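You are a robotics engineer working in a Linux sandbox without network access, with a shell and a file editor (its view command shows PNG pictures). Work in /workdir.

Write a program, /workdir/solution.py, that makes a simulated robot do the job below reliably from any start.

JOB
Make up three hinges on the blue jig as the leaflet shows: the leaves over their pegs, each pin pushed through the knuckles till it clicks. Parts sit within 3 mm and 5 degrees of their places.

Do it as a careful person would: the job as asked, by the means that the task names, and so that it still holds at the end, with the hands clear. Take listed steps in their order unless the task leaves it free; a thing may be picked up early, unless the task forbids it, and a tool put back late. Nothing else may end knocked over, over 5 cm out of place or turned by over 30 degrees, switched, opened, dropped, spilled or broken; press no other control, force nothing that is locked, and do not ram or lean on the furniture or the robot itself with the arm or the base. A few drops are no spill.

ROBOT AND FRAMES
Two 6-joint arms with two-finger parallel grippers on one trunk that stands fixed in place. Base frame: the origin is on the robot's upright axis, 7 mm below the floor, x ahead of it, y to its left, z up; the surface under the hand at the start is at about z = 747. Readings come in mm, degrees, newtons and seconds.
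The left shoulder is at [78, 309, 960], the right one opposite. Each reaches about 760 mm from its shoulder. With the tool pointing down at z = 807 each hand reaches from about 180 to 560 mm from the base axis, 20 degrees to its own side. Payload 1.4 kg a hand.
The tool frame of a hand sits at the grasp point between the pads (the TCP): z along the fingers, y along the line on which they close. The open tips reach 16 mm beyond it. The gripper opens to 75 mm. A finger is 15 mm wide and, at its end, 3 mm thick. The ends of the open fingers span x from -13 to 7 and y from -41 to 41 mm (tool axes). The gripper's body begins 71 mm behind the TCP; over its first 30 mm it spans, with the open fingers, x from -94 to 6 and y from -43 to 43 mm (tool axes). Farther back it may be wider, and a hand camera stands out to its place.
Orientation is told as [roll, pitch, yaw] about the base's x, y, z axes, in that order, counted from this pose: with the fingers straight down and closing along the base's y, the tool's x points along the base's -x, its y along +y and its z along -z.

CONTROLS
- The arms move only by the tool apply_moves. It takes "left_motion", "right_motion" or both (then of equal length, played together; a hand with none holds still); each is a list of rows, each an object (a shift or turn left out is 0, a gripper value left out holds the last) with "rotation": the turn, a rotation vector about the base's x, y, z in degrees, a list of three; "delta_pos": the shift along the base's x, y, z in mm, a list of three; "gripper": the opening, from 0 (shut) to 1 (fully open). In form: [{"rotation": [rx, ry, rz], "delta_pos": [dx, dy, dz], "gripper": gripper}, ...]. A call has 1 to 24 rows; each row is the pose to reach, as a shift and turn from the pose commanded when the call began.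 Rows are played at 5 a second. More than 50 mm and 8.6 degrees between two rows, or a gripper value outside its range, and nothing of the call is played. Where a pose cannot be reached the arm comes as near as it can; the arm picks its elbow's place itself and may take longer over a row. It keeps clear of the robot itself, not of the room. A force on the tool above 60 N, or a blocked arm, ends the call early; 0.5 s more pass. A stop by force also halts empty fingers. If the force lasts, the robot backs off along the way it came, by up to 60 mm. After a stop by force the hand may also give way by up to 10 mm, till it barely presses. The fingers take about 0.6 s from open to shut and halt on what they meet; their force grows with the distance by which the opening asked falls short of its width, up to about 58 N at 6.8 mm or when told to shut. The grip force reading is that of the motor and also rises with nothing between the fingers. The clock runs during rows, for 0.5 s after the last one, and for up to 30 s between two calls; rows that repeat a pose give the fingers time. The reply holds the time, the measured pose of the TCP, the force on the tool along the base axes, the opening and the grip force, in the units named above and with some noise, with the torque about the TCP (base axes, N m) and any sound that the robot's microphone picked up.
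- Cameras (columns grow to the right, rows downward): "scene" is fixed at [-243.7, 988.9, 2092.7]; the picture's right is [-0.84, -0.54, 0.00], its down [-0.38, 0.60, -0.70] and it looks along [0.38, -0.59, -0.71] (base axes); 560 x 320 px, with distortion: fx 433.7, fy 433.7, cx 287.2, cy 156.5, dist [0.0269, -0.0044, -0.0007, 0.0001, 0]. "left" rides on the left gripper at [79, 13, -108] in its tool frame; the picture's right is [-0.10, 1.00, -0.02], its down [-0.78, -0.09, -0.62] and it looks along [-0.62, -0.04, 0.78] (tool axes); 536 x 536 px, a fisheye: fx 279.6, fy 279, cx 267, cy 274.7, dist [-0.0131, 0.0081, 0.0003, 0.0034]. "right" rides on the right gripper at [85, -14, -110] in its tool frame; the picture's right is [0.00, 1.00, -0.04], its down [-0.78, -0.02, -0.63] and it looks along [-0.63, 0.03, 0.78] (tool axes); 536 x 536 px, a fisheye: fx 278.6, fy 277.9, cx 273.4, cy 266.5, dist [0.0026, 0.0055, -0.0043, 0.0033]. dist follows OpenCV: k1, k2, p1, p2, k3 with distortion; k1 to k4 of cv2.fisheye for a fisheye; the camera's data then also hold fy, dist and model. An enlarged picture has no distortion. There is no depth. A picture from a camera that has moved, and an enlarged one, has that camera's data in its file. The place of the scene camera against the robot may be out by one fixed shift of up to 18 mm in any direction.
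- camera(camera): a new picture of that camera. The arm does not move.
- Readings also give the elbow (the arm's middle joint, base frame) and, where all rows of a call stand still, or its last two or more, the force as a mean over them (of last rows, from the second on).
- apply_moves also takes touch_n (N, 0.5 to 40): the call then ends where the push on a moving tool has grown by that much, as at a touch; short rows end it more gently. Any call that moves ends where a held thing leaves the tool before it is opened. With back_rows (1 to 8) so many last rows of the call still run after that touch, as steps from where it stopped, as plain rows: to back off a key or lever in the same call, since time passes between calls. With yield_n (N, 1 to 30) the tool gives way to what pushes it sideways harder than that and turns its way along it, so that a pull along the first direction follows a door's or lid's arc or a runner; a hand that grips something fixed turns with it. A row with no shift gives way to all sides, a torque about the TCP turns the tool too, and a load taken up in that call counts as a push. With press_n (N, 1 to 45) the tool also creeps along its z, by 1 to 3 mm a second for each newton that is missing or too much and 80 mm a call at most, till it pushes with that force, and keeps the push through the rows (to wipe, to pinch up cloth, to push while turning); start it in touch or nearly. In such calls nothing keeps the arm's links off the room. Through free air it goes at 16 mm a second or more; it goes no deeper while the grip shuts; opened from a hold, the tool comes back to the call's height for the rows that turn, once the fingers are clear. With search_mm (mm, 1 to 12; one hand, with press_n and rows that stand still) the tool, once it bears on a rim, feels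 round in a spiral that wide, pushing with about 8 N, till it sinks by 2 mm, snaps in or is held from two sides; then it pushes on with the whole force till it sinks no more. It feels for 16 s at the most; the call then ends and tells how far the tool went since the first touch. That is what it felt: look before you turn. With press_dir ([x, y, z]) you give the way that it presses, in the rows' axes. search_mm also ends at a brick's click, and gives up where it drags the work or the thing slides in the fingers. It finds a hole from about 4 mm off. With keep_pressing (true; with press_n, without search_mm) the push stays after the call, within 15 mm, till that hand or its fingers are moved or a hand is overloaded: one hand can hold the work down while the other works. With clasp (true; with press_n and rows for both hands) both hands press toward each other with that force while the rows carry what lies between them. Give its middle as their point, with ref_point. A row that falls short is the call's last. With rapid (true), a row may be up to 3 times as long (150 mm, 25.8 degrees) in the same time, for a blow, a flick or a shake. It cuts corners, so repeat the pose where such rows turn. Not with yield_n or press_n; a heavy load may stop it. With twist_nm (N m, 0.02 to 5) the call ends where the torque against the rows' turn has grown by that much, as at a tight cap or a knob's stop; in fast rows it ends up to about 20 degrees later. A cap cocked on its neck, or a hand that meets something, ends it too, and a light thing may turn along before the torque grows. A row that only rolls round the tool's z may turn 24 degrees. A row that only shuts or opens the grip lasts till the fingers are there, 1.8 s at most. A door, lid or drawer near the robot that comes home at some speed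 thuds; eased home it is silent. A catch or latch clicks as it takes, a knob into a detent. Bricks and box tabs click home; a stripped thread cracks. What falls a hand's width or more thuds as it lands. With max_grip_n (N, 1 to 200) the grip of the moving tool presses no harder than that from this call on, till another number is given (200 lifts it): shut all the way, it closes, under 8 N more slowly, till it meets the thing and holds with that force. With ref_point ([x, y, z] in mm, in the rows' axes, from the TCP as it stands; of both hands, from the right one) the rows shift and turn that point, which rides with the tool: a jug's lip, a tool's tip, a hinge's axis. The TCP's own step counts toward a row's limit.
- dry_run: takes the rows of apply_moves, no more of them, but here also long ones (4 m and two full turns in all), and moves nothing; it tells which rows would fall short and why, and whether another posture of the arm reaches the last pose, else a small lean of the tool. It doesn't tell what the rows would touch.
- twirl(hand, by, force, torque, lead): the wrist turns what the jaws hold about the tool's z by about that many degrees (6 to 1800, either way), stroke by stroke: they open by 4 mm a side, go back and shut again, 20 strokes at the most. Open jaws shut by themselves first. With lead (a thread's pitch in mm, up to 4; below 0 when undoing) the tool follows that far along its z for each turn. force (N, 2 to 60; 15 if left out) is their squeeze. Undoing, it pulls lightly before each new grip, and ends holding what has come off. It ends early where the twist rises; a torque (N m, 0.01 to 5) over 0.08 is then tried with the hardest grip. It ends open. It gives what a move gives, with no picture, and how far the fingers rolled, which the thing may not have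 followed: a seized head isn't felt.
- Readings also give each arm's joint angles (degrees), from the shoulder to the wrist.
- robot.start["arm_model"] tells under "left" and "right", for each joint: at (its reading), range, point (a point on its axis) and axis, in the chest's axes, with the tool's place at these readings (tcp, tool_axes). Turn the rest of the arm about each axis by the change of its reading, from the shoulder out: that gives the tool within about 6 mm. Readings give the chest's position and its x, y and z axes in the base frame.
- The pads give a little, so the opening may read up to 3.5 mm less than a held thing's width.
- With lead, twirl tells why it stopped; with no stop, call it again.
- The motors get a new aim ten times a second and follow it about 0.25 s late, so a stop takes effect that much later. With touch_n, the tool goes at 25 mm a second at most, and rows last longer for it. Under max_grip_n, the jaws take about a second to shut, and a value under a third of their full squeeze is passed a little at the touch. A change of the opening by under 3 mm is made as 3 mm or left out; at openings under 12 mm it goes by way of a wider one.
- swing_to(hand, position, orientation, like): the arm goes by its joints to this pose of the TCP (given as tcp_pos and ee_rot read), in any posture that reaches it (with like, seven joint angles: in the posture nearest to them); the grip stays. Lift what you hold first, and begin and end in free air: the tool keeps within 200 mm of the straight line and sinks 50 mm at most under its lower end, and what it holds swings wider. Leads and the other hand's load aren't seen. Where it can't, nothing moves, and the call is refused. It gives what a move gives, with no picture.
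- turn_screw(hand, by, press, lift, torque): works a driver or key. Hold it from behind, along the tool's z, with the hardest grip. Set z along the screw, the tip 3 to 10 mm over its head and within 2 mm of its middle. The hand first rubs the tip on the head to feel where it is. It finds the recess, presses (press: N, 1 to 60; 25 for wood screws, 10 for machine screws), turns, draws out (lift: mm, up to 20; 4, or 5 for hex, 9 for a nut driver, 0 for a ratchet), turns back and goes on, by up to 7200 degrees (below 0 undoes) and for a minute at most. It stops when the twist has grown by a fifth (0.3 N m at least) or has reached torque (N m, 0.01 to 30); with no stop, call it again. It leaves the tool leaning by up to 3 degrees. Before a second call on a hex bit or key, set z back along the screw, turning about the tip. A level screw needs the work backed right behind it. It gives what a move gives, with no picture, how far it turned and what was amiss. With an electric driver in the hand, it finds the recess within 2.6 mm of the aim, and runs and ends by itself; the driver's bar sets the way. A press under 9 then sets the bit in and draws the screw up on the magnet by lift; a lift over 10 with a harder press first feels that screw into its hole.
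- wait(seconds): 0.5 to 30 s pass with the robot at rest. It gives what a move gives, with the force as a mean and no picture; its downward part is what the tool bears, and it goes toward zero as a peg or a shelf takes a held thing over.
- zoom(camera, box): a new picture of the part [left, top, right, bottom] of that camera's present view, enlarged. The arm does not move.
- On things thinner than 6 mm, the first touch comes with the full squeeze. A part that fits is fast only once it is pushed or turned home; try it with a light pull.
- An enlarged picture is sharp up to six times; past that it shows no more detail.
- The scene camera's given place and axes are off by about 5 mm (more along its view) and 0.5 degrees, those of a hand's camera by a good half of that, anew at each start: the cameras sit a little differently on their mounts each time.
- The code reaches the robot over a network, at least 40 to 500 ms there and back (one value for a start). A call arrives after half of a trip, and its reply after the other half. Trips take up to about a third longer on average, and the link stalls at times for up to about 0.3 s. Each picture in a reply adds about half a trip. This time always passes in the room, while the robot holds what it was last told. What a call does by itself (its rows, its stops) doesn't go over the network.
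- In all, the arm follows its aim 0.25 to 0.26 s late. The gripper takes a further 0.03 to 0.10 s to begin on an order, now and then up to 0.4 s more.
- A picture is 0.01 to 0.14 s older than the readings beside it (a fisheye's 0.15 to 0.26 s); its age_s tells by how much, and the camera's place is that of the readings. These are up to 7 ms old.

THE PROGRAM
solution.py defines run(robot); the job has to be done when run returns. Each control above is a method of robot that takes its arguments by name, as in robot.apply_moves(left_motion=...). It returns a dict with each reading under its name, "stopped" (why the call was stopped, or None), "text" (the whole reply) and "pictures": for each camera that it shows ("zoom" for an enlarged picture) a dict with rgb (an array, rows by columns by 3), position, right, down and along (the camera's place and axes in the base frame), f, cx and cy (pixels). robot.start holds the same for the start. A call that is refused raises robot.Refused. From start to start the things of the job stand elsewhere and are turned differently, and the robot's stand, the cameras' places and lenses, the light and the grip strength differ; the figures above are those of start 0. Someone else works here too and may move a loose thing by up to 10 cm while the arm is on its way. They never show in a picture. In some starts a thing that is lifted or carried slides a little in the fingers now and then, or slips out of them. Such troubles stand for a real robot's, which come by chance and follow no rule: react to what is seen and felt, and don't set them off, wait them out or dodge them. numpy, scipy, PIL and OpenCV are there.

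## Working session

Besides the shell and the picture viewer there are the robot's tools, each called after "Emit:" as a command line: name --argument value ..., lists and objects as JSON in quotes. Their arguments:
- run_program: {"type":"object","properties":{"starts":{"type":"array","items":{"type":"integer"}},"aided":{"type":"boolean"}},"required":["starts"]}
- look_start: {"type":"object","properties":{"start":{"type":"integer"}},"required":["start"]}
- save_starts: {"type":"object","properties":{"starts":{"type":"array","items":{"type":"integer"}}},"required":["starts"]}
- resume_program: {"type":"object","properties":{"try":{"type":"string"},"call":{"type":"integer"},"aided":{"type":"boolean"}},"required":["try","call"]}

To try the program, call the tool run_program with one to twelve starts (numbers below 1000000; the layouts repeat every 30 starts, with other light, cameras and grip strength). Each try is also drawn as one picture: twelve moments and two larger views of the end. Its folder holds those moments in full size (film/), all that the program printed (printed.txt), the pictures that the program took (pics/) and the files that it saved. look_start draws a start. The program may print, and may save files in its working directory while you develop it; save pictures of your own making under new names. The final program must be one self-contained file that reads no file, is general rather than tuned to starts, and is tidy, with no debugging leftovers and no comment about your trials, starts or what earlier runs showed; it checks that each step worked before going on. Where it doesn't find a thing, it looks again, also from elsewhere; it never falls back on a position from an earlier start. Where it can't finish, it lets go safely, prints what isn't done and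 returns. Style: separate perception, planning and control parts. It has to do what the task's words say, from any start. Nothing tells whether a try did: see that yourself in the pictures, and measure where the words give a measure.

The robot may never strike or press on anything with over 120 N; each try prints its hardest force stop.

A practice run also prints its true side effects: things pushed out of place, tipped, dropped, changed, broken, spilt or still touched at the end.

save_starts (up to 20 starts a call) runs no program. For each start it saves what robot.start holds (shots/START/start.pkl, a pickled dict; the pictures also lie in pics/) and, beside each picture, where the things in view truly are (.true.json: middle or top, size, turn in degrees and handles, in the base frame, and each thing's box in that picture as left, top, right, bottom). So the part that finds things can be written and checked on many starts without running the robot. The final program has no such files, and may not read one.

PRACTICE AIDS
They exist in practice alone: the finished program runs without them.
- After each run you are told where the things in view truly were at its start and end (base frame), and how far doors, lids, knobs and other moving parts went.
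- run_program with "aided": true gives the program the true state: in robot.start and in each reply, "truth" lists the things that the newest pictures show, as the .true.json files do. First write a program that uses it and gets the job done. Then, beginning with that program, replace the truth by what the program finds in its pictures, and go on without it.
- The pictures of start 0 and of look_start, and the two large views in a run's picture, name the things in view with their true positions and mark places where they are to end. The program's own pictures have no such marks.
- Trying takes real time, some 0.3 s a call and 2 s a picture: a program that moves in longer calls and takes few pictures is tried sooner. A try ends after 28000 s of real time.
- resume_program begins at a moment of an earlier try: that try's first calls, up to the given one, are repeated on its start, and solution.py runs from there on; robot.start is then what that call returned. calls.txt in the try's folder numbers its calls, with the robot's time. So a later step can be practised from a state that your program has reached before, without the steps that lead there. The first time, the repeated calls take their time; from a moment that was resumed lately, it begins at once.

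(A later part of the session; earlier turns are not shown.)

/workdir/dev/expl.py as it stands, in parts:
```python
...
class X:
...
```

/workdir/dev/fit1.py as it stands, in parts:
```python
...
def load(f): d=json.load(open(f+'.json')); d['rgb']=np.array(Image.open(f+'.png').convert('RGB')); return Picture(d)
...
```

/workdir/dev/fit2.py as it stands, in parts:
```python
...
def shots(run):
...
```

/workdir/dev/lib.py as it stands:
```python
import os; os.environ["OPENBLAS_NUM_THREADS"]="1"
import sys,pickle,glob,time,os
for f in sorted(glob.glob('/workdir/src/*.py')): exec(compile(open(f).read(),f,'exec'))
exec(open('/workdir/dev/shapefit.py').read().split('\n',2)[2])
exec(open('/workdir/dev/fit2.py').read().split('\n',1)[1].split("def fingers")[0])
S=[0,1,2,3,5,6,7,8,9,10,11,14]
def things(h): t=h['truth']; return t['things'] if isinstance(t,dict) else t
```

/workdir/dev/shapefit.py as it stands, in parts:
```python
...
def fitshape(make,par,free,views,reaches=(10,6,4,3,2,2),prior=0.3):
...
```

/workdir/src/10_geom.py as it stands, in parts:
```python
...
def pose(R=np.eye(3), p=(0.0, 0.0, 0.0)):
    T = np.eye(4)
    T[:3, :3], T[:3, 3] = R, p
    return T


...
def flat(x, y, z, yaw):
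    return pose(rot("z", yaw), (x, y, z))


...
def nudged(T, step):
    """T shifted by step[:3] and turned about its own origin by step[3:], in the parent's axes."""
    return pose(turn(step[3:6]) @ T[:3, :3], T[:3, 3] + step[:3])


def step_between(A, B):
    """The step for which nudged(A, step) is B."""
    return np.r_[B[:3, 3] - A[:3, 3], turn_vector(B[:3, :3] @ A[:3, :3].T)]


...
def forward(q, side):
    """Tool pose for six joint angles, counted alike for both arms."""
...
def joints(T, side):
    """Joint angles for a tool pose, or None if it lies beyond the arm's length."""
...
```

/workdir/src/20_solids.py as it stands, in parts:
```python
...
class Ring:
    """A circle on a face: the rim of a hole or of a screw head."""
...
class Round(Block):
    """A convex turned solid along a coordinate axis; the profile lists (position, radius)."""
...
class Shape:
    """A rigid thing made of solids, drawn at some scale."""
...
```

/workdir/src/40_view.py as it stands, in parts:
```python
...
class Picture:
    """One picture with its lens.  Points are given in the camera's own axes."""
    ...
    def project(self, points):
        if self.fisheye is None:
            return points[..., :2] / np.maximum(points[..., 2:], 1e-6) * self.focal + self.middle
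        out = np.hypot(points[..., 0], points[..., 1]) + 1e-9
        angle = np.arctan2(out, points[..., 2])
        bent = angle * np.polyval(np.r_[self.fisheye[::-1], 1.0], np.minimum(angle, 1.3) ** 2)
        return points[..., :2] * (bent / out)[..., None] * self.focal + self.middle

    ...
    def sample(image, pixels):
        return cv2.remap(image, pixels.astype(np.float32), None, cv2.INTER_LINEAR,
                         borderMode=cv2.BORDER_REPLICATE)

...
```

```bash
cd /workdir; cat > dev/fit5.py <<'E'
exec(open('/workdir/dev/lib.py').read())
R=pickle.load(open('/tmp/jigfits.pkl','rb'))
def jig(p):
    S=[box((-p['bx0'],p['bx']),(-p['by0'],p['by']),(-p['h']-p['bh'],-p['h']))]
    for a,b in itertools.product((-1,1),(-1,1)): S.append(Ring((p['so']+a*p['sx'],b*p['sy'],-p['h']+.15),2,p['sr']))
    for k in (-1,0,1):
        y=k*p['d']; S.append(box((-p['ax0'],p['ax']),(y-p['ay0'],y+p['ay']),(-p['h'],0)))
        for x,yy in ((p['w'],p['py']),(-p['w'],p['py']),(p['n'],-p['py']),(-p['n'],-p['py'])):
            S.append(Round((x,y+yy,0),2,[(0,p['pr']),(p['p1'],p['pr']),(p['p2'],p['pt'])]))
    return Shape(S,1.2)
for group in ((1,5,7),(8,6,11)):
    p=dict(bx=43,bx0=43,by=142.4,by0=142.4,h=14,bh=8,sx=36,so=0,sy=135.5,sr=2.6,d=96,ax=28,ax0=28,ay=29,ay0=29,w=23,n=13,py=22,pr=2.06,p1=3,p2=6.8,pt=.7); V=[]
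    for s in group:
        H=shots(f'008_start{s}'); sc,X,out=R[s]
        for i,T,score,d in out:
            if i%18 in (7,8,9,10): V.append([Picture(H[i]['data']),pose(T[:3,:3],T[:3,3]/sc)])
    fitshape(jig,p,[k for k in p if k!='d'],V,(3,2,2,2))
E
python3 dev/fit5.py & cat > dev/fit6.py <<'E'
exec(open('/workdir/dev/lib.py').read())
R=pickle.load(open('/tmp/jigfits.pkl','rb'))
def loads(q):
    a=np.radians([q[1],q[1]+q[2]-FOREARM_BEND]); T=forward(np.r_[0,q[1:]],'left'); c=T[:3,:3]@[0.1,0,1]; lean=np.radians(q[1]+q[2]+q[3])
    w=.6*np.sin(lean)+.4*c[0]
    return np.array([0,.55*np.sin(a[0])+.35*np.sin(a[1])+.1*w,.8*np.sin(a[1])+.2*w,w,-c[1],0])
for s in S:
    H=shots(f'008_start{s}'); sc,X,out=R[s]
    D=[(H[i]['side'],joints(H[i]['tool'],H[i]['side']),T) for i,T,_,_ in out]
    def res(x,sg,raw=False):
        J=flat(*x[:4]); o=[]
        for side,q,T in D:
            k=x[5:].reshape(2,-1)[int(side=='right')]
            tool=nudged(forward(q+k[:6]+k[6:12]*loads(q),side),np.r_[k[12:15],0,0,0])@nudged(np.eye(4),k[15:21])
            seen=J@inv(pose(T[:3,:3],T[:3,3]*x[4]))@X[side]
            o.append(step_between(tool,seen))
        if raw: return np.array(o)
        return np.r_[(np.array(o)/[1,1,1,.3,.3,.3]).ravel(),x[5:]/np.tile(sg,2)]
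    for name,sg in (('off',[3]*6+[1e-3]*15),('all',[3]*6+[2]*6+[2]*3+[1]*3+[.2]*3)):
        r=least_squares(res,np.r_[500,0,770,0,1,np.zeros(42)],args=(np.array(sg),)); e=res(r.x,0,True)
        print(s,name,'scale',round(r.x[4],3),'rms',e.std(0),'z',round(r.x[2]-np.mean([t['centre'][2] for t in things(H[0]) if t['name']!='hinge leaflet']),1))
    for k in r.x[5:].reshape(2,-1): print('     ',np.round(k[:6],1),np.round(k[7:11],1),np.round(k[12:18],1))
E
python3 dev/fit6.py > /tmp/o6; wait; cat /tmp/o6
```

```text
rms 0.2444083592804002 inl 0.6970545054138374 {'bx': (43.36, 0.04), 'bx0': (42.86, 0.02), 'by': (142.4, 0.03), 'by0': (141.96, 0.03), 'h': (14.14, 0.02), 'bh': (7.38, 0.02), 'sx': (35.07, 0.04), 'so': (-0.96, 0.04), 'sy': (135.31, 0.03), 'sr': (2.33, 0.02), 'ax': (27.6, 0.03), 'ax0': (28.51, 0.02), 'ay': (29.49, 0.01), 'ay0': (29.0, 0.01), 'w': (22.78, 0.02), 'n': (12.76, 0.02), 'py': (21.99, 0.01), 'pr': (1.89, 0.01), 'p1': (3.0, 0.46), 'p2': (6.63, 0.04), 'pt': (1.03, 0.02)}
rms 0.24268281958023621 inl 0.7117441807079565 {'bx': (43.17, 0.04), 'bx0': (42.88, 0.02), 'by': (142.32, 0.03), 'by0': (141.76, 0.03), 'h': (13.97, 0.02), 'bh': (7.46, 0.02), 'sx': (35.02, 0.04), 'so': (-1.08, 0.04), 'sy': (135.16, 0.03), 'sr': (2.33, 0.02), 'ax': (27.53, 0.03), 'ax0': (28.48, 0.02), 'ay': (29.47, 0.01), 'ay0': (28.96, 0.01), 'w': (22.8, 0.02), 'n': (12.73, 0.02), 'py': (21.98, 0.01), 'pr': (1.89, 0.01), 'p1': (3.0, 0.46), 'p2': (6.55, 0.04), 'pt': (1.06, 0.02)}
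0 off scale 0.996 rms [0.73 0.8  1.02 0.21 0.65 0.13] z -6.0
0 all scale 0.993 rms [0.65 0.68 0.97 0.18 0.5  0.13] z -6.7
      [-1.8  1.8  1.1  0.4  0.6 -0.1] [-0.4 -0.3  1.5 -2.4] [-0.1 -0.7  0.1 -0.   0.4 -0. ]
      [-0.3  0.7  1.5  1.1  0.1  2.8] [-0.1  1.5 -0.8 -1.5] [ 0.1  0.7 -0.1  0.8 -0.7 -0.7]
1 off scale 1.001 rms [0.87 1.52 1.19 0.22 0.62 0.24] z -1.6
1 all scale 1.002 rms [0.85 1.35 1.11 0.16 0.45 0.23] z -4.0
      [ 0.1  2.8 -2.5  3.8  0.2  5.2] [-0.1  0.3  1.5 -1.8] [-0.   0.7 -0.6  1.3 -0.1 -0.2]
      [-0.4  0.2  0.6  1.2  0.9  1.3] [ 0.7  1.2 -1.8  0.4] [ 0.  -0.7  0.6  1.  -0.2 -0.7]
2 off scale 0.995 rms [0.77 0.77 0.91 0.23 0.61 0.17] z -7.0
2 all scale 0.993 rms [0.66 0.71 0.99 0.22 0.47 0.16] z -7.9
      [ 0.4  1.2  1.5 -1.  -1.6  0.5] [-0.1  0.8  0.2 -1.6] [ 0.   0.1 -0.   0.4  0.6 -0.3]
      [ 0.5  0.8  1.6 -2.6  1.1 -0.2] [-0.   1.   0.1 -2.2] [-0.  -0.1  0.   0.5 -0.8 -0.2]
3 off scale 1.007 rms [1.66 1.18 2.14 0.34 0.64 0.22] z -4.5
3 all scale 1.007 rms [1.55 1.12 2.16 0.35 0.52 0.22] z -5.6
      [ 0.3  1.9 -0.1  0.7 -0.3  1.8] [-0.9  0.9  0.6 -0.2] [ 0.  -0.1 -0.6  0.2  1.   0.1]
      [ 0.5 -0.2  1.8 -0.6 -0.8 -2.1] [ 1.   0.4 -0.1 -1.6] [-0.   0.1  0.6  0.5  0.1 -0.7]
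5 off scale 1.004 rms [1.04 1.09 1.23 0.3  0.66 0.22] z -4.6
5 all scale 1.003 rms [0.76 0.9  1.03 0.31 0.55 0.23] z -5.3
      [ 1.8  1.7  0.7  0.7 -1.7 -1.3] [-0.9  1.4  0.5 -1.1] [ 0.1 -0.4 -0.5  0.4  0.9 -0.2]
      [ 1.3  0.9  0.6 -0.5  0.3  1.1] [ 1.4 -1.2  0.4 -1.4] [-0.1  0.4  0.5  0.1 -0.  -0.1]
6 off scale 1.006 rms [0.56 0.68 1.24 0.22 0.63 0.16] z -8.1
6 all scale 1.003 rms [0.5  0.57 1.23 0.23 0.47 0.16] z -8.1
      [-1.5  1.3  0.6 -2.9 -0.6  1.7] [ 0.1  0.4  0.9 -2.1] [-0.1 -0.2 -0.3 -0.1  0.5 -0.1]
      [-0.5  0.8  1.  -0.5 -1.5  0.3] [ 0.4  1.1 -0.8 -2.1] [ 0.1  0.2  0.3  0.4 -0.4 -0.6]
7 off scale 1.002 rms [2.96 1.79 1.91 0.4  0.68 0.26] z -8.4
7 all scale 1.007 rms [2.32 1.6  1.42 0.39 0.66 0.26] z -8.4
      [-2.  -1.2  3.5 -6.1 -2.  -3.3] [ 2.2 -1.9 -0.6 -0.3] [-0.2 -3.5  0.5  1.5  1.7 -0.2]
      [-2.7  2.9 -0.2  3.6 -1.3 -1.4] [-1.2  1.2  0.3 -1.3] [ 0.2  3.5 -0.5  1.1 -0.4 -0.4]
8 off scale 0.978 rms [1.26 2.15 2.63 0.39 1.21 0.17] z -14.3
8 all scale 0.971 rms [1.2  1.7  2.32 0.38 1.12 0.17] z -16.7
      [ 1.   2.   3.5 -1.4  2.3 -1.3] [-1.4  2.4  0.1 -3.4] [ 0.2 -0.8 -1.8 -0.   0.3  0.2]
      [ 3.2  6.5 -1.3  1.2  0.4 -1.3] [-0.6 -4.1  1.3 -3.1] [-0.2  0.8  1.8 -1.7 -0.7  0.6]
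9 off scale 1.0 rms [0.81 1.01 1.07 0.28 0.71 0.15] z -7.5
9 all scale 1.0 rms [0.65 0.89 1.12 0.21 0.52 0.14] z -8.0
      [-1.4  1.6  1.5 -3.6 -0.6 -1.1] [-0.1 -1.2  2.3 -2.4] [-0.1 -0.  -0.1 -0.2  1.  -0.2]
      [-0.2  0.2  1.6 -2.4 -1.1  0.2] [ 0.5  1.  -1.3  0.1] [ 0.1  0.   0.1  0.6 -0.5 -0.5]
10 off scale 1.009 rms [1.19 2.76 0.9  0.19 0.72 0.33] z -3.3
10 all scale 1.01 rms [1.02 2.3  0.91 0.17 0.56 0.31] z -3.5
      [ 1.6  3.7 -3.1  4.   1.9  2. ] [-0.6 -0.8  2.2 -2.9] [ 0.2 -1.  -0.7  2.6  1.2 -0.3]
      [ 2.2 -0.3  1.  -3.7 -1.1  0.2] [ 0.9 -0.1 -0.5  0.8] [-0.2  1.   0.7  1.4 -0.8 -1. ]
11 off scale 1.001 rms [1.6  1.22 2.   0.39 0.65 0.25] z -8.1
11 all scale 1.001 rms [1.52 1.12 1.98 0.35 0.53 0.24] z -9.0
      [-0.4  2.   0.5 -1.9 -0.   1.6] [-1.   0.7  0.8 -1.7] [-0.1 -1.  -0.8  0.5  0.9  0.1]
      [-1.6  1.7  0.7  0.9  2.7  1.2] [ 0.8 -0.7  0.  -0.3] [ 0.1  1.   0.8 -0.1  0.2 -0.8]
14 off scale 1.0 rms [1.39 0.82 1.9  0.31 0.71 0.19] z -5.8
14 all scale 0.998 rms [1.1  0.73 1.99 0.3  0.6  0.19] z -5.6
      [ 1.6  2.   0.6  2.  -0.2  3.2] [-0.  -0.7 -0.2 -1.4] [ 0.1 -1.1 -0.   0.1  0.1  0.2]
      [-0.3  0.9 -0.7 -1.9  2.4  0.2] [ 1.1  1.  -0.2  1.8] [-0.1  1.1  0.   0.2 -0.7 -0.7]
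```

```bash
cd /workdir; cat > /tmp/a.py <<'E'
exec(open('/workdir/dev/lib.py').read())
# warp each zoom into its fisheye picture and measure the local shift
for s in S[:8]:
    H=shots(f'008_start{s}'); o=[]
    for i in (13,15,31,33,36):
        a,b=Picture(H[i]['data']),Picture(H[i+1]['data'])
        u,v=np.meshgrid(np.arange(536.),np.arange(536.)); P=np.dstack([(u-b.middle[0])/b.focal[0],(v-b.middle[1])/b.focal[1],np.ones_like(u)])
        w=a.sample(a.tone,a.project(P)).sum(2); z=cv2.GaussianBlur(b.tone.sum(2),(0,0),1.5)
        M=np.eye(2,3,dtype=np.float32); cc,M=cv2.findTransformECC(z,w,M,cv2.MOTION_AFFINE)
        c=M@[268,268,1]-268; o.append(np.r_[c*a.focal[0]/b.focal[0],(M[0,0]-1)*1000,(M[1,1]-1)*1000])
    print(s,np.array(o).ravel())
E
python3 /tmp/a.py
```

```text
0 [-0.49 -0.67  1.44 -1.2  -0.52 -0.52 -0.44 -2.87 -0.43 -0.43  0.31 -0.29  0.23 -0.24 -0.38  0.48 -0.41 -0.42 -0.29  0.8 ]
1 [-0.3  -0.53 -0.85  0.49 -0.43 -0.13 -0.81 -3.88  0.11 -3.48 -5.77 23.78 -1.3   3.47 13.07 -5.62 -0.38 -0.26  0.33 -2.31]
2 [-0.39 -0.53 -0.66 -0.71 -0.17 -0.64  1.39 -1.79 -0.53 -0.31 -2.42  1.25 -0.49 -0.37  0.84  1.45 -0.28 -0.21 -0.18  0.17]
3 [-0.43 -0.5  -0.48  0.12 -0.33 -0.62 -0.54  0.45 -0.57 -0.46 -0.3   0.83 -0.43 -0.47  2.27  2.68 -0.31 -0.43  0.62  1.17]
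5 [-0.36 -0.43 -0.7   0.36 -0.33 -0.51 -0.62 -0.64 -0.47 -0.44 -0.61  2.11 -0.39 -0.56  1.75  2.56 -0.06 -0.33  0.65  0.95]
6 [-0.44 -0.33 -0.78 -2.11  0.08 -0.61 -0.13 -2.73 -0.32 -0.45  0.96  0.14 -0.4  -0.4   3.23 -0.93 -0.23 -0.36 -0.31 -0.2 ]
7 [-0.42 -0.48 -1.11 -0.47 -0.32 -0.59 -1.03 -1.42 -0.54 -0.6   1.56 -1.2  -0.49 -0.49 -1.94  0.6  -0.35 -0.47 -0.53 -2.58]
8 [-0.56 -0.56  0.1  -1.54 -0.27 -0.53  0.87 -1.13 -0.47 -0.58  1.62 -0.38 -0.74 -0.66 -0.24 -0.19 -0.37 -0.52  0.28 -0.9 ]
```

```bash
cd /workdir && ls -la . src dev tools && cat src/00_head.py src/10_geom.py src/20_solids.py
```

```text
.:
total 48
drwxr-xr-x  9 agent agent 4096 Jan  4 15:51 .
drwxr-xr-x 22 root  root  4096 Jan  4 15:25 ..
drwxr-xr-x  2 agent agent 4096 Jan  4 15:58 dev
drwxr-xr-x  2 agent agent 4096 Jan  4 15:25 pics
drwxr-xr-x 20 agent agent 4096 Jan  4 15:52 runs
drwxr-xr-x 22 agent agent 4096 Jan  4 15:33 shots
-rw-r--r--  1 agent agent 5967 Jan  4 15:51 solution.py
drwxr-xr-x  2 agent agent 4096 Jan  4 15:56 src
drwxr-xr-x  3 agent agent 4096 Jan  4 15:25 start0
drwxr-xr-x  2 agent agent 4096 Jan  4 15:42 tools

dev:
total 52
drwxr-xr-x 2 agent agent 4096 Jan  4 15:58 .
drwxr-xr-x 9 agent agent 4096 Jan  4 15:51 ..
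-rw-r--r-- 1 agent agent 2212 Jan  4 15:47 expl.py
-rw-r--r-- 1 agent agent 5008 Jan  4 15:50 fit1.py
-rw-r--r-- 1 agent agent 1300 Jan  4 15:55 fit2.py
-rw-r--r-- 1 agent agent 2407 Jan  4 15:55 fit3.py
-rw-r--r-- 1 agent agent 1058 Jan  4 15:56 fit4.py
-rw-r--r-- 1 agent agent 1063 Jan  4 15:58 fit5.py
-rw-r--r-- 1 agent agent 1427 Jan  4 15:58 fit6.py
-rw-r--r-- 1 agent agent 1782 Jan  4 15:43 kin.py
-rw-r--r-- 1 agent agent  423 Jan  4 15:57 lib.py
-rw-r--r-- 1 agent agent 3372 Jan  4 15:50 shapefit.py

src:
total 40
drwxr-xr-x 2 agent agent 4096 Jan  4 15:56 .
drwxr-xr-x 9 agent agent 4096 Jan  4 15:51 ..
-rw-r--r-- 1 agent agent  427 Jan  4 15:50 00_head.py
-rw-r--r-- 1 agent agent 3484 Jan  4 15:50 10_geom.py
-rw-r--r-- 1 agent agent 6200 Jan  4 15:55 20_solids.py
-rw-r--r-- 1 agent agent 3002 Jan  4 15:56 30_parts.py
-rw-r--r-- 1 agent agent 7945 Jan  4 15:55 40_view.py
-rw-r--r-- 1 agent agent 2324 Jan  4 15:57 50_find.py

tools:
total 12
drwxr-xr-x 2 agent agent 4096 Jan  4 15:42 .
drwxr-xr-x 9 agent agent 4096 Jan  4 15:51 ..
-rw-r--r-- 1 agent agent  767 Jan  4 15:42 mont.py
"""Make up three hinges on the blue jig: two-knuckle leaves, one-knuckle leaves, then pins.

Lengths are in mm and angles in degrees; poses are 4x4 matrices.  The file has four parts:
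geometry (arm and part models), perception, planning and control.
"""
import itertools

import cv2
import numpy as np
from scipy.optimize import least_squares
from scipy.spatial import ConvexHull
from scipy.spatial.transform import Rotation


# ======================================================================================
# Geometry: poses and the arms
# ======================================================================================

def rot(axis, degrees):
    """Rotation about the coordinate axis 'x', 'y' or 'z'."""
    c, s = np.cos(np.radians(degrees)), np.sin(np.radians(degrees))
    i, j = {"x": (1, 2), "y": (2, 0), "z": (0, 1)}[axis]
    R = np.eye(3)
    R[i, i], R[i, j], R[j, i], R[j, j] = c, -s, s, c
    return R


def pose(R=np.eye(3), p=(0.0, 0.0, 0.0)):
    T = np.eye(4)
    T[:3, :3], T[:3, 3] = R, p
    return T


def shift(x=0.0, y=0.0, z=0.0):
    return pose(p=(x, y, z))


def flat(x, y, z, yaw):
    return pose(rot("z", yaw), (x, y, z))


def inv(T):
    return pose(T[:3, :3].T, -T[:3, :3].T @ T[:3, 3])


def apply(T, points):
    return np.asarray(points, float) @ T[:3, :3].T + T[:3, 3]


def turn(vector):
    return cv2.Rodrigues(np.radians(np.asarray(vector, float)))[0]


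def turn_vector(R):
    return Rotation.from_matrix(R).as_rotvec(degrees=True)


def nudged(T, step):
    """T shifted by step[:3] and turned about its own origin by step[3:], in the parent's axes."""
    return pose(turn(step[3:6]) @ T[:3, :3], T[:3, 3] + step[:3])


def step_between(A, B):
    """The step for which nudged(A, step) is B."""
    return np.r_[B[:3, 3] - A[:3, 3], turn_vector(B[:3, :3] @ A[:3, :3].T)]


def heading(T):
    return np.degrees(np.arctan2(T[1, 0], T[0, 0]))


def tilt(T):
    return np.degrees(np.arccos(np.clip(T[2, 2], -1, 1)))


def wrap(degrees):
    return (degrees + 180.0) % 360.0 - 180.0


def unit(v):
    return v / (np.linalg.norm(v, axis=-1, keepdims=True) + 1e-12)


SIDES = {"left": 1.0, "right": -1.0}
FINGERS_DOWN = np.diag([-1.0, 1.0, -1.0])
SHOULDER_X, SHOULDER_Y, SHOULDER_Z, SHOULDER_OUT = 60.0, 300.0, 960.0, 20.0
UPPER_ARM, FOREARM, FOREARM_BEND, WRIST = 264.0, 252.24, 13.76, 74.0
WRIST_TO_TCP = np.array([44.0, 0.0, 166.3])


def shoulder(side):
    return np.array([SHOULDER_X, SHOULDER_Y * SIDES[side], SHOULDER_Z])


def forward(q, side):
    """Tool pose for six joint angles, counted alike for both arms."""
    slopes = np.radians([q[1], q[1] + q[2] - FOREARM_BEND, q[1] + q[2] + q[3]])
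    links = np.array([UPPER_ARM, FOREARM, WRIST])
    wrist = np.array([SHOULDER_OUT + links @ np.sin(slopes), 0.0, links @ np.cos(slopes)])
    swing = rot("z", q[0])
    R = swing @ rot("y", q[1] + q[2] + q[3] - 180) @ rot("x", q[4]) @ rot("z", q[5]) @ FINGERS_DOWN
    return pose(R, shoulder(side) + swing @ wrist + R @ WRIST_TO_TCP)


def joints(T, side):
    """Joint angles for a tool pose, or None if it lies beyond the arm's length."""
    wrist = T[:3, 3] - T[:3, :3] @ WRIST_TO_TCP - shoulder(side)
    swing = np.arctan2(wrist[1], wrist[0])
    M = rot("z", -np.degrees(swing)) @ T[:3, :3] @ FINGERS_DOWN
    lean = np.arctan2(M[0, 2], M[2, 2])
    out = np.hypot(wrist[0], wrist[1]) - SHOULDER_OUT + WRIST * np.sin(lean)
    up = wrist[2] + WRIST * np.cos(lean)
    cosine = (out ** 2 + up ** 2 - UPPER_ARM ** 2 - FOREARM ** 2) / (2 * UPPER_ARM * FOREARM)
    if abs(cosine) > 1:
        return None
    bend = np.arccos(cosine)
    lift = np.arctan2(out, up) - np.arctan2(FOREARM * np.sin(bend), UPPER_ARM + FOREARM * cosine)
    elbow = bend + np.radians(FOREARM_BEND)
    return np.degrees([swing, lift, elbow, lean + np.pi - lift - elbow,
                       -np.arcsin(np.clip(M[1, 2], -1, 1)), np.arctan2(M[1, 0], M[1, 1])])


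# ======================================================================================
# Geometry: shapes.  Each solid gives points on its edges, and tells what it hides.
# ======================================================================================

def along_line(a, b, spacing):
    n = max(1, int(round(np.linalg.norm(b - a) / spacing)))
    return a + np.outer((np.arange(n) + 0.5) / n, b - a), np.tile(unit(b - a), (n, 1))


def stacked(pieces):
    return tuple(np.concatenate(column) for column in zip(*pieces))


class Block:
    """A convex solid with flat faces."""

    SKIN = 0.12

    def __init__(self, corners):
        self.corners = np.asarray(corners, float)
        hull = ConvexHull(self.corners)
        self.planes = np.unique(hull.equations.round(6), axis=0)
        self.centre = self.corners.mean(0)
        self.radius = np.linalg.norm(self.corners - self.centre, axis=1).max()
        self.creases = []
        for i, others in enumerate(hull.neighbors):
            for j in others[others > i]:
                if hull.equations[i, :3] @ hull.equations[j, :3] < 0.9999:
                    a, b = sorted(set(hull.simplices[i]) & set(hull.simplices[j]))
                    self.creases.append((a, b, hull.equations[[i, j]]))
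        self.creases.sort(key=lambda crease: crease[:2])

    def edges(self, eye, spacing):
        """Points, directions and an 'is part of the outline' flag of the edges that face the eye."""
        pieces = []
        for a, b, faces in self.creases:
            facing = faces @ np.r_[eye, 1.0] > 0
            if facing.any():
                points, directions = along_line(self.corners[a], self.corners[b], spacing)
                pieces.append((points, directions, np.full(len(points), not facing.all())))
        return pieces

    def hides(self, eye, points, margin=0.0):
        """Which lines of sight pass through the solid, grown by the margin."""
        sight = points - eye
        towards = self.centre - eye
        near = towards @ towards - (unit(sight) @ towards) ** 2 < (self.radius + 2 * margin) ** 2
        hidden = np.zeros(len(points), bool)
        if near.any():
            outside = self.planes @ np.r_[eye, 1.0] + self.SKIN - margin
            rate = sight[near] @ self.planes[:, :3].T
            rate[np.abs(rate) < 1e-9] = 1e-9
            crossing = -outside / rate
            enter = np.where(rate < 0, crossing, 0.0).max(1)
            leave = np.where(rate > 0, crossing, 1.0).min(1)
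            hidden[near] = enter < leave
        return hidden


class Bulk(Block):
    """A solid that is only roughly known: it hides things but offers no edges."""

    def edges(self, eye, spacing):
        return []


def box(xs, ys, zs, solid=Block):
    return solid(list(itertools.product(xs, ys, zs)))


class Ring:
    """A circle on a face: the rim of a hole or of a screw head."""

    def __init__(self, centre, axis, radius):
        self.centre, self.radius = np.asarray(centre, float), radius
        self.across = np.delete(np.eye(3), axis, 0)

    def points(self, n):
        angle = (np.arange(n) + 0.5) * 2 * np.pi / n
        return (self.centre + self.radius * np.c_[np.cos(angle), np.sin(angle)] @ self.across,
                np.c_[-np.sin(angle), np.cos(angle)] @ self.across)

    def edges(self, eye, spacing):
        points, directions = self.points(max(8, int(8 * self.radius / spacing)))
        return [(points, directions, np.ones(len(points), bool))]

    def hides(self, eye, points, margin=0.0):
        return np.zeros(len(points), bool)


class Round(Block):
    """A convex turned solid along a coordinate axis; the profile lists (position, radius)."""

    def __init__(self, origin, axis, profile):
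        self.axis = np.eye(3)[axis]
        self.rings = [Ring(np.asarray(origin) + t * self.axis, axis, r) for t, r in profile]
        self.slopes = [(r1 - r0) / (t1 - t0) for (t0, r0), (t1, r1) in zip(profile, profile[1:])]
        super().__init__(np.concatenate([ring.points(20)[0] for ring in self.rings]))

    def edges(self, eye, spacing):
        pieces = []
        for low, high, slope in zip(self.rings, self.rings[1:], self.slopes):
            height = (eye - low.centre) @ self.axis
            radial = eye - low.centre - height * self.axis
            cosine = (low.radius + slope * height) / np.linalg.norm(radial)
            if abs(cosine) < 1:
                for sine in np.sqrt(1 - cosine ** 2) * np.array([-1, 1]):
                    out = cosine * unit(radial) + sine * np.cross(self.axis, unit(radial))
                    points, directions = along_line(low.centre + low.radius * out,
                                                    high.centre + high.radius * out, spacing)
                    pieces.append((points, directions, np.ones(len(points), bool)))
        for k, ring in enumerate(self.rings):
            points, directions, _ = ring.edges(eye, spacing)[0]
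            out = unit(points - ring.centre)
            normals = [-self.axis] + [out - slope * self.axis for slope in self.slopes] + [self.axis]
            before, after = (((eye - points) * n).sum(1) > 0 for n in normals[k:k + 2])
            keep = before | after if k in (0, len(self.slopes)) else before != after
            pieces.append((points[keep], directions[keep], (before != after)[keep]))
        return pieces


class Shape:
    """A rigid thing made of solids, drawn at some scale."""

    def __init__(self, solids, spacing, scale=1.0):
        self.solids, self.spacing, self.scale = solids, spacing, scale

    def scaled(self, scale):
        return Shape(self.solids, self.spacing, scale)

    def hides(self, eye, points, margin=0.0):
        eye, points = eye / self.scale, points / self.scale
        return np.any([solid.hides(eye, points, margin) for solid in self.solids], axis=0)

    def edges(self, eye):
        points, directions, outline = stacked([piece for solid in self.solids
                                               for piece in solid.edges(eye / self.scale, self.spacing)])
        points = points * self.scale
        seen = ~self.hides(eye, points)
        return points[seen], directions[seen], outline[seen]
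```

```bash
cd /workdir && cat src/30_parts.py src/40_view.py src/50_find.py
```

```text
# ======================================================================================
# Geometry: the parts, at nominal size.  A leaf's origin lies under the middle of the hinge
# axis, which is x; the jig's lies on its middle pad; a pin's lies on its shoulder.
# ======================================================================================

TWO, ONE, PIN = "two-knuckle leaf", "one-knuckle leaf", "hinge pin"

LEAF_HALF, PLATE_INNER, PLATE_OUTER, PLATE = 35.0, 6.05, 34.85, 2.35
KNUCKLE, BORE, HOLE, PEG_Y, PEG_HEIGHT = 5.5, 3.1, 2.47, 22.0, 6.8
PLATE_SIDE = {TWO: 1.0, ONE: -1.0}
PEG_X = {TWO: 23.0, ONE: 13.0}
KNUCKLE_SPANS = {TWO: [(-LEAF_HALF, -12.45), (12.45, LEAF_HALF)], ONE: [(-11.6, 11.6)]}
PIN_SHANK = [(0.0, 2.72), (66.6, 2.72), (69.8, 1.27)]
PIN_HEAD = [(-11.2, 3.5), (-8.2, 5.47), (0.0, 5.47)]
PIN_LENGTH = PIN_SHANK[-1][0]
STATION_Y = (96.0, 0.0, -96.0)
JIG_HALF, PAD_HALF, PAD_FOOT, TABLE = (43.0, 142.4), (28.0, 29.0), -14.0, -22.0
FINGER_END, FINGER_FRONT, FINGER_BACK, FULL_GAP = 15.15, 5.5, -6.0, 75.0


def leaf_shape(kind):
    side = PLATE_SIDE[kind]
    solids = [box((-LEAF_HALF, LEAF_HALF), (side * PLATE_INNER, side * PLATE_OUTER), (0, PLATE))]
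    solids += [Ring((x, side * PEG_Y, PLATE), 2, HOLE) for x in (-PEG_X[kind], PEG_X[kind])]
    for span in KNUCKLE_SPANS[kind]:
        solids.append(Round((0, 0, KNUCKLE), 0, [(x, KNUCKLE) for x in span]))
        solids.append(box((span[0] - 0.2, span[1] + 0.2), (side, side * 6.4), (-0.2, PLATE + 0.2), Bulk))
        solids += [Ring((x, 0, KNUCKLE), 0, BORE) for x in span]
    return Shape(solids, 1.2)


def jig_shape():
    solids = [box((-JIG_HALF[0], JIG_HALF[0]), (-JIG_HALF[1], JIG_HALF[1]), (TABLE, PAD_FOOT))]
    solids += [Ring((x, y, PAD_FOOT + 0.1), 2, 2.6) for x in (-36.0, 36.0) for y in (-135.5, 135.5)]
    for y in STATION_Y:
        solids.append(box((-PAD_HALF[0], PAD_HALF[0]), (y - PAD_HALF[1], y + PAD_HALF[1]), (PAD_FOOT, 0)))
        solids += [Round((sign * PEG_X[kind], y + PLATE_SIDE[kind] * PEG_Y, 0), 2,
                         [(0, 2.06), (3.0, 2.06), (PEG_HEIGHT, 0.7)])
                   for kind in (TWO, ONE) for sign in (-1, 1)]
    return Shape(solids, 2.0)


def hand_shape(gap):
    """The fingers and the gripper's body in the tool frame."""
    def finger(side, *levels):
        return [(x, side * (gap / 2 + y), z) for z, xs, ys in levels for x in xs for y in ys]

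    solids = [box((-94, 7), (-50, 50), (-110, -52), Bulk), box((-80, -10), (-32, 32), (-260, -100), Bulk)]
    for side in (-1, 1):
        solids.append(Block(finger(side, (FINGER_END, (FINGER_BACK, FINGER_FRONT), (0.16, 2.92)),
                                   (-10.0, (-27.8, 5.2), (0.3, 7.6)))))
        solids.append(Bulk(finger(side, (-9.5, (-28.5, 6), (-0.2, 8)), (-56, (-75, 7), (0, 32)))))
    return Shape(solids, 0.6)


SHAPES = {TWO: leaf_shape(TWO), ONE: leaf_shape(ONE), "jig": jig_shape(),
          PIN: Shape([Round((0, 0, 0), 0, PIN_SHANK), Round((0, 0, 0), 0, PIN_HEAD)], 0.8)}


# ======================================================================================
# Perception: pictures, and fitting shapes to their edges
# ======================================================================================

LENS_HALF_ANGLE = 59.0
EDGE_ERROR = 0.5  # pixels


class Picture:
    """One picture with its lens.  Points are given in the camera's own axes."""

    def __init__(self, data):
        self.rgb = np.asarray(data["rgb"], np.float32)
        self.tone = cv2.GaussianBlur(np.sqrt(self.rgb + 8.0), (0, 0), 0.7)
        self.grain = max(0.25, 2.0 * np.median(np.linalg.norm(self.tone[2::4] - self.tone[:-2:4], axis=2)))
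        self.size = np.array(self.rgb.shape[1::-1])
        self.focal = np.array([data["f"], data.get("fy", data["f"])])
        self.middle = np.array([data["cx"], data["cy"]])
        self.fisheye = np.asarray(data["dist"], float) if data.get("model") == "fisheye" else None
        axes = np.c_[data["right"], data["down"], data["along"]]
        self.read_pose = pose(Rotation.from_matrix(axes).as_matrix(), data["position"])

    def project(self, points):
        if self.fisheye is None:
            return points[..., :2] / np.maximum(points[..., 2:], 1e-6) * self.focal + self.middle
        out = np.hypot(points[..., 0], points[..., 1]) + 1e-9
        angle = np.arctan2(out, points[..., 2])
        bent = angle * np.polyval(np.r_[self.fisheye[::-1], 1.0], np.minimum(angle, 1.3) ** 2)
        return points[..., :2] * (bent / out)[..., None] * self.focal + self.middle

    def shows(self, points, border=4):
        pixels = self.project(points)
        inside = ((pixels > border) & (pixels < self.size - 1 - border)).all(-1)
        return inside & (unit(points)[..., 2] > np.cos(np.radians(LENS_HALF_ANGLE)))

    @staticmethod
    def sample(image, pixels):
        return cv2.remap(image, pixels.astype(np.float32), None, cv2.INTER_LINEAR,
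                         borderMode=cv2.BORDER_REPLICATE)

    def edges_near(self, pixels, normals, reach):
        """Offsets along the normals and weights (0 to 1) of the clearest edges within reach."""
        steps = np.arange(-reach - 2, reach + 3)
        lines = pixels[:, None] + steps[:, None] * normals[:, None]
        beside = (normals[:, ::-1] * [1, -1])[:, None]
        left, centre, right = (self.sample(self.tone, lines + k * beside) for k in (-1.5, 0, 1.5))
        profile = (left + centre + right) / 3
        slope = np.linalg.norm(profile[:, 2:] - profile[:, :-2], axis=2)
        sideways = np.linalg.norm((left - right)[:, 2:-2], axis=2) / 1.5
        before, here, after = slope[:, :-2], slope[:, 1:-1], slope[:, 2:]
        strength = np.where((here > before) & (here >= after), np.maximum(here - sideways, 0), 0.0)
        offset = steps[2:-2] + 0.5 * (before - after) / np.minimum(before - 2 * here + after, -1e-6)
        best = np.argsort(-strength, axis=1)[:, :2 + reach // 4]
        strength = np.take_along_axis(strength, best, 1)
        offset = np.where(strength > 0, np.take_along_axis(offset, best, 1), 0.0)
        return offset, strength ** 2 / (strength ** 2 + self.grain ** 2)


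class Outline:
    """The visible edge points of a shape at pose T, and the picture's edges near them."""

    def __init__(self, picture, shape, T, covers):
        points, directions, outline = shape.edges(inv(T)[:3, 3])
        seen = picture.shows(apply(T, points))
        for cover, place, margin in covers:
            seen &= ~cover.hides(inv(place)[:3, 3], apply(inv(place) @ T, points), margin)
        self.picture, self.share, self.points = picture, seen.mean(), points[seen]
        self.weights = np.where(outline[seen], 1.0, 0.4)
        there = apply(T, self.points)
        self.pixels = picture.project(there)
        flow = np.stack([picture.project(there + 0.01 * axis) - self.pixels for axis in T[:3, :3].T], 1) / 0.01
        self.normals = unit(np.einsum("nij,ni->nj", flow, directions[seen]))[:, ::-1] * [1, -1]
        gain = np.einsum("nij,nj->ni", flow, self.normals)
        self.jacobian = np.c_[gain, np.radians(np.cross(self.points, gain))]
        self.offsets = self.clarity = None

    def measure(self, reach):
        self.offsets, self.clarity = self.picture.edges_near(self.pixels, self.normals, reach)

    def support(self, step, width):
        """How well each edge point is matched after the step."""
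        miss = self.offsets - (self.jacobian @ step)[:, None]
        return (self.clarity * np.exp(-0.5 * (miss / width) ** 2)).max(1)

    def search(self, slack, reach):
        """The step, within the slack, that puts the most points on edges (annealed sampling)."""
        random = np.random.default_rng(0)
        some = random.permutation(len(self.points))[:300]
        jacobian, weights = self.jacobian[some] * slack, self.weights[some] / self.weights[some].sum()
        miss = np.arange(-reach - 3, reach + 3.25, 0.5)[:, None] - self.offsets[some, None]
        trials = np.r_[np.zeros((1, 6)), random.normal(size=(1199, 6))]
        for width in np.geomspace(max(1.0, reach / 7), 0.9, 6):
            table = (self.clarity[some, None] * np.exp(-0.5 * (miss / width) ** 2)).max(2)
            cells = np.clip(2 * (trials @ jacobian.T + reach + 3) + 0.5, 0, table.shape[1] - 1).astype(int)
            merit = table[np.arange(len(some)), cells] @ weights - 0.003 * (trials ** 2).sum(1)
            best = trials[np.argsort(-merit)[:24]]
            spread = np.linalg.cholesky(np.linalg.inv(jacobian.T * weights @ jacobian * 5 / width ** 2 + 4 * np.eye(6)))
            trials = np.r_[best, np.repeat(best, 24, 0) + random.normal(size=(576, 6)) @ spread.T]
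        return best[0] * slack

    def settle(self, drift, slack, width):
        """Robust least squares step and its information; drift is the way already gone from the guess."""
        step, rows = np.zeros(6), np.arange(len(self.points))
        trust = min(1.0, 150 / len(rows)) / EDGE_ERROR ** 2
        for scale in np.geomspace(width, 0.8, 5):
            miss = self.offsets - (self.jacobian @ step)[:, None]
            weight = self.clarity / (1 + (miss / scale) ** 2) ** 2
            nearest = weight.argmax(1)
            weighted = self.jacobian.T * weight[rows, nearest] * self.weights * trust
            information = weighted @ self.jacobian + np.diag(slack ** -2)
            step = np.linalg.solve(information, weighted @ self.offsets[rows, nearest] - drift / slack ** 2)
        return step, information


class Fit:
    """A shape fitted to a picture from a guess of its pose in the camera's axes.

    slack is the guess's uncertainty (shifts, turns) in the shape's own axes; covers lists
    (shape, pose, margin) of things that may hide it.  score is the matched share of its edges.
    """

    def __init__(self, picture, shape, guess, slack, covers=()):
        slack = np.asarray(slack, float)
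        self.pose, self.score, self.share, self.doubt = guess, 0.0, 0.0, slack
        self.points, self.support = np.zeros((0, 3)), np.zeros(0)
        for width in (None, 2.5, 1.2):
            outline = Outline(picture, shape, self.pose, covers)
            if len(outline.points) < 25:
                return
            if width is None:
                sway = np.percentile(np.linalg.norm(outline.jacobian * slack, axis=1), 80)
                reach = int(np.clip(2.5 * sway, 4, 60))
                outline.measure(reach)
                step = outline.search(slack, reach)
            else:
                outline.measure(int(2 * width + 1))
                step, information = outline.settle(step_between(np.eye(4), inv(guess) @ self.pose), slack, width)
            self.pose = self.pose @ nudged(np.eye(4), step)
        self.points, self.support = outline.points, outline.support(step, 1.0)
        self.score, self.share = np.average(self.support, weights=outline.weights), outline.share
        self.doubt = np.sqrt(np.diag(np.linalg.inv(information)))


# ======================================================================================
# Perception: finding the jig and the loose parts
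# ======================================================================================

def top_view(picture, camera, origin, size, cell):
    """The picture as it falls on the plane z = 0 of the pose origin: rows along x, columns along y."""
    xs, ys = np.meshgrid(np.arange(0, size[0], cell), np.arange(0, size[1], cell), indexing="ij")
    points = apply(inv(camera) @ origin, np.dstack([xs, ys, np.zeros_like(xs)]))
    return picture.sample(cv2.GaussianBlur(picture.rgb, (0, 0), 0.8), picture.project(points)), points


def find_jig(picture, camera, height, jig, covers):
    """Fit the jig, found as a blue oblong near the given height, or return None."""
    origin, cell = shift(150, -650, height), 2.0
    colours, points = top_view(picture, camera, origin, (750, 1300), cell)
    red, green, blue = np.moveaxis(colours, 2, 0)
    mask = ((blue > 1.15 * red + 3) & (green > red) & picture.shows(points)).astype(np.uint8)
    mask = cv2.morphologyEx(cv2.medianBlur(mask, 3), cv2.MORPH_CLOSE, np.ones((5, 5)))
    eye, fits = camera[:3, 3], []
    for contour in cv2.findContours(mask, cv2.RETR_EXTERNAL, cv2.CHAIN_APPROX_SIMPLE)[0]:
        corners = apply(origin, np.c_[cv2.boxPoints(cv2.minAreaRect(contour))[:, ::-1] * cell, np.zeros(4)])
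        short, long = sorted(np.diff(corners[:3], axis=0), key=np.linalg.norm)
        growth = (np.linalg.norm(long) + cell) / (2 * JIG_HALF[1] * jig.scale)
        if not (0.75 < growth < 1.3 and 55 < np.linalg.norm(short) < 150):
            continue
        middle = eye + (corners.mean(0) - eye) / growth
        guess = flat(*middle, np.degrees(np.arctan(-long[0] / (long[1] + 1e-9)))) @ shift(z=-PAD_FOOT * jig.scale)
        for roll in (0, -3, 3):
            fit = Fit(picture, jig, inv(camera) @ guess @ pose(rot("x", roll)), [4, 5, 5, 2, 3, 2], covers)
            for slack in ([3, 3, 4, 1.5, 3, 1], [1.5, 1.5, 2, 0.7, 2, 0.5]):
                fit = Fit(picture, jig, fit.pose, slack, covers)
            fits.append(fit)
            if fit.score > 0.62:
                break
    best = max(fits, key=lambda fit: fit.score, default=None)
    return best if best and best.score > 0.5 and best.share > 0.6 else None
```

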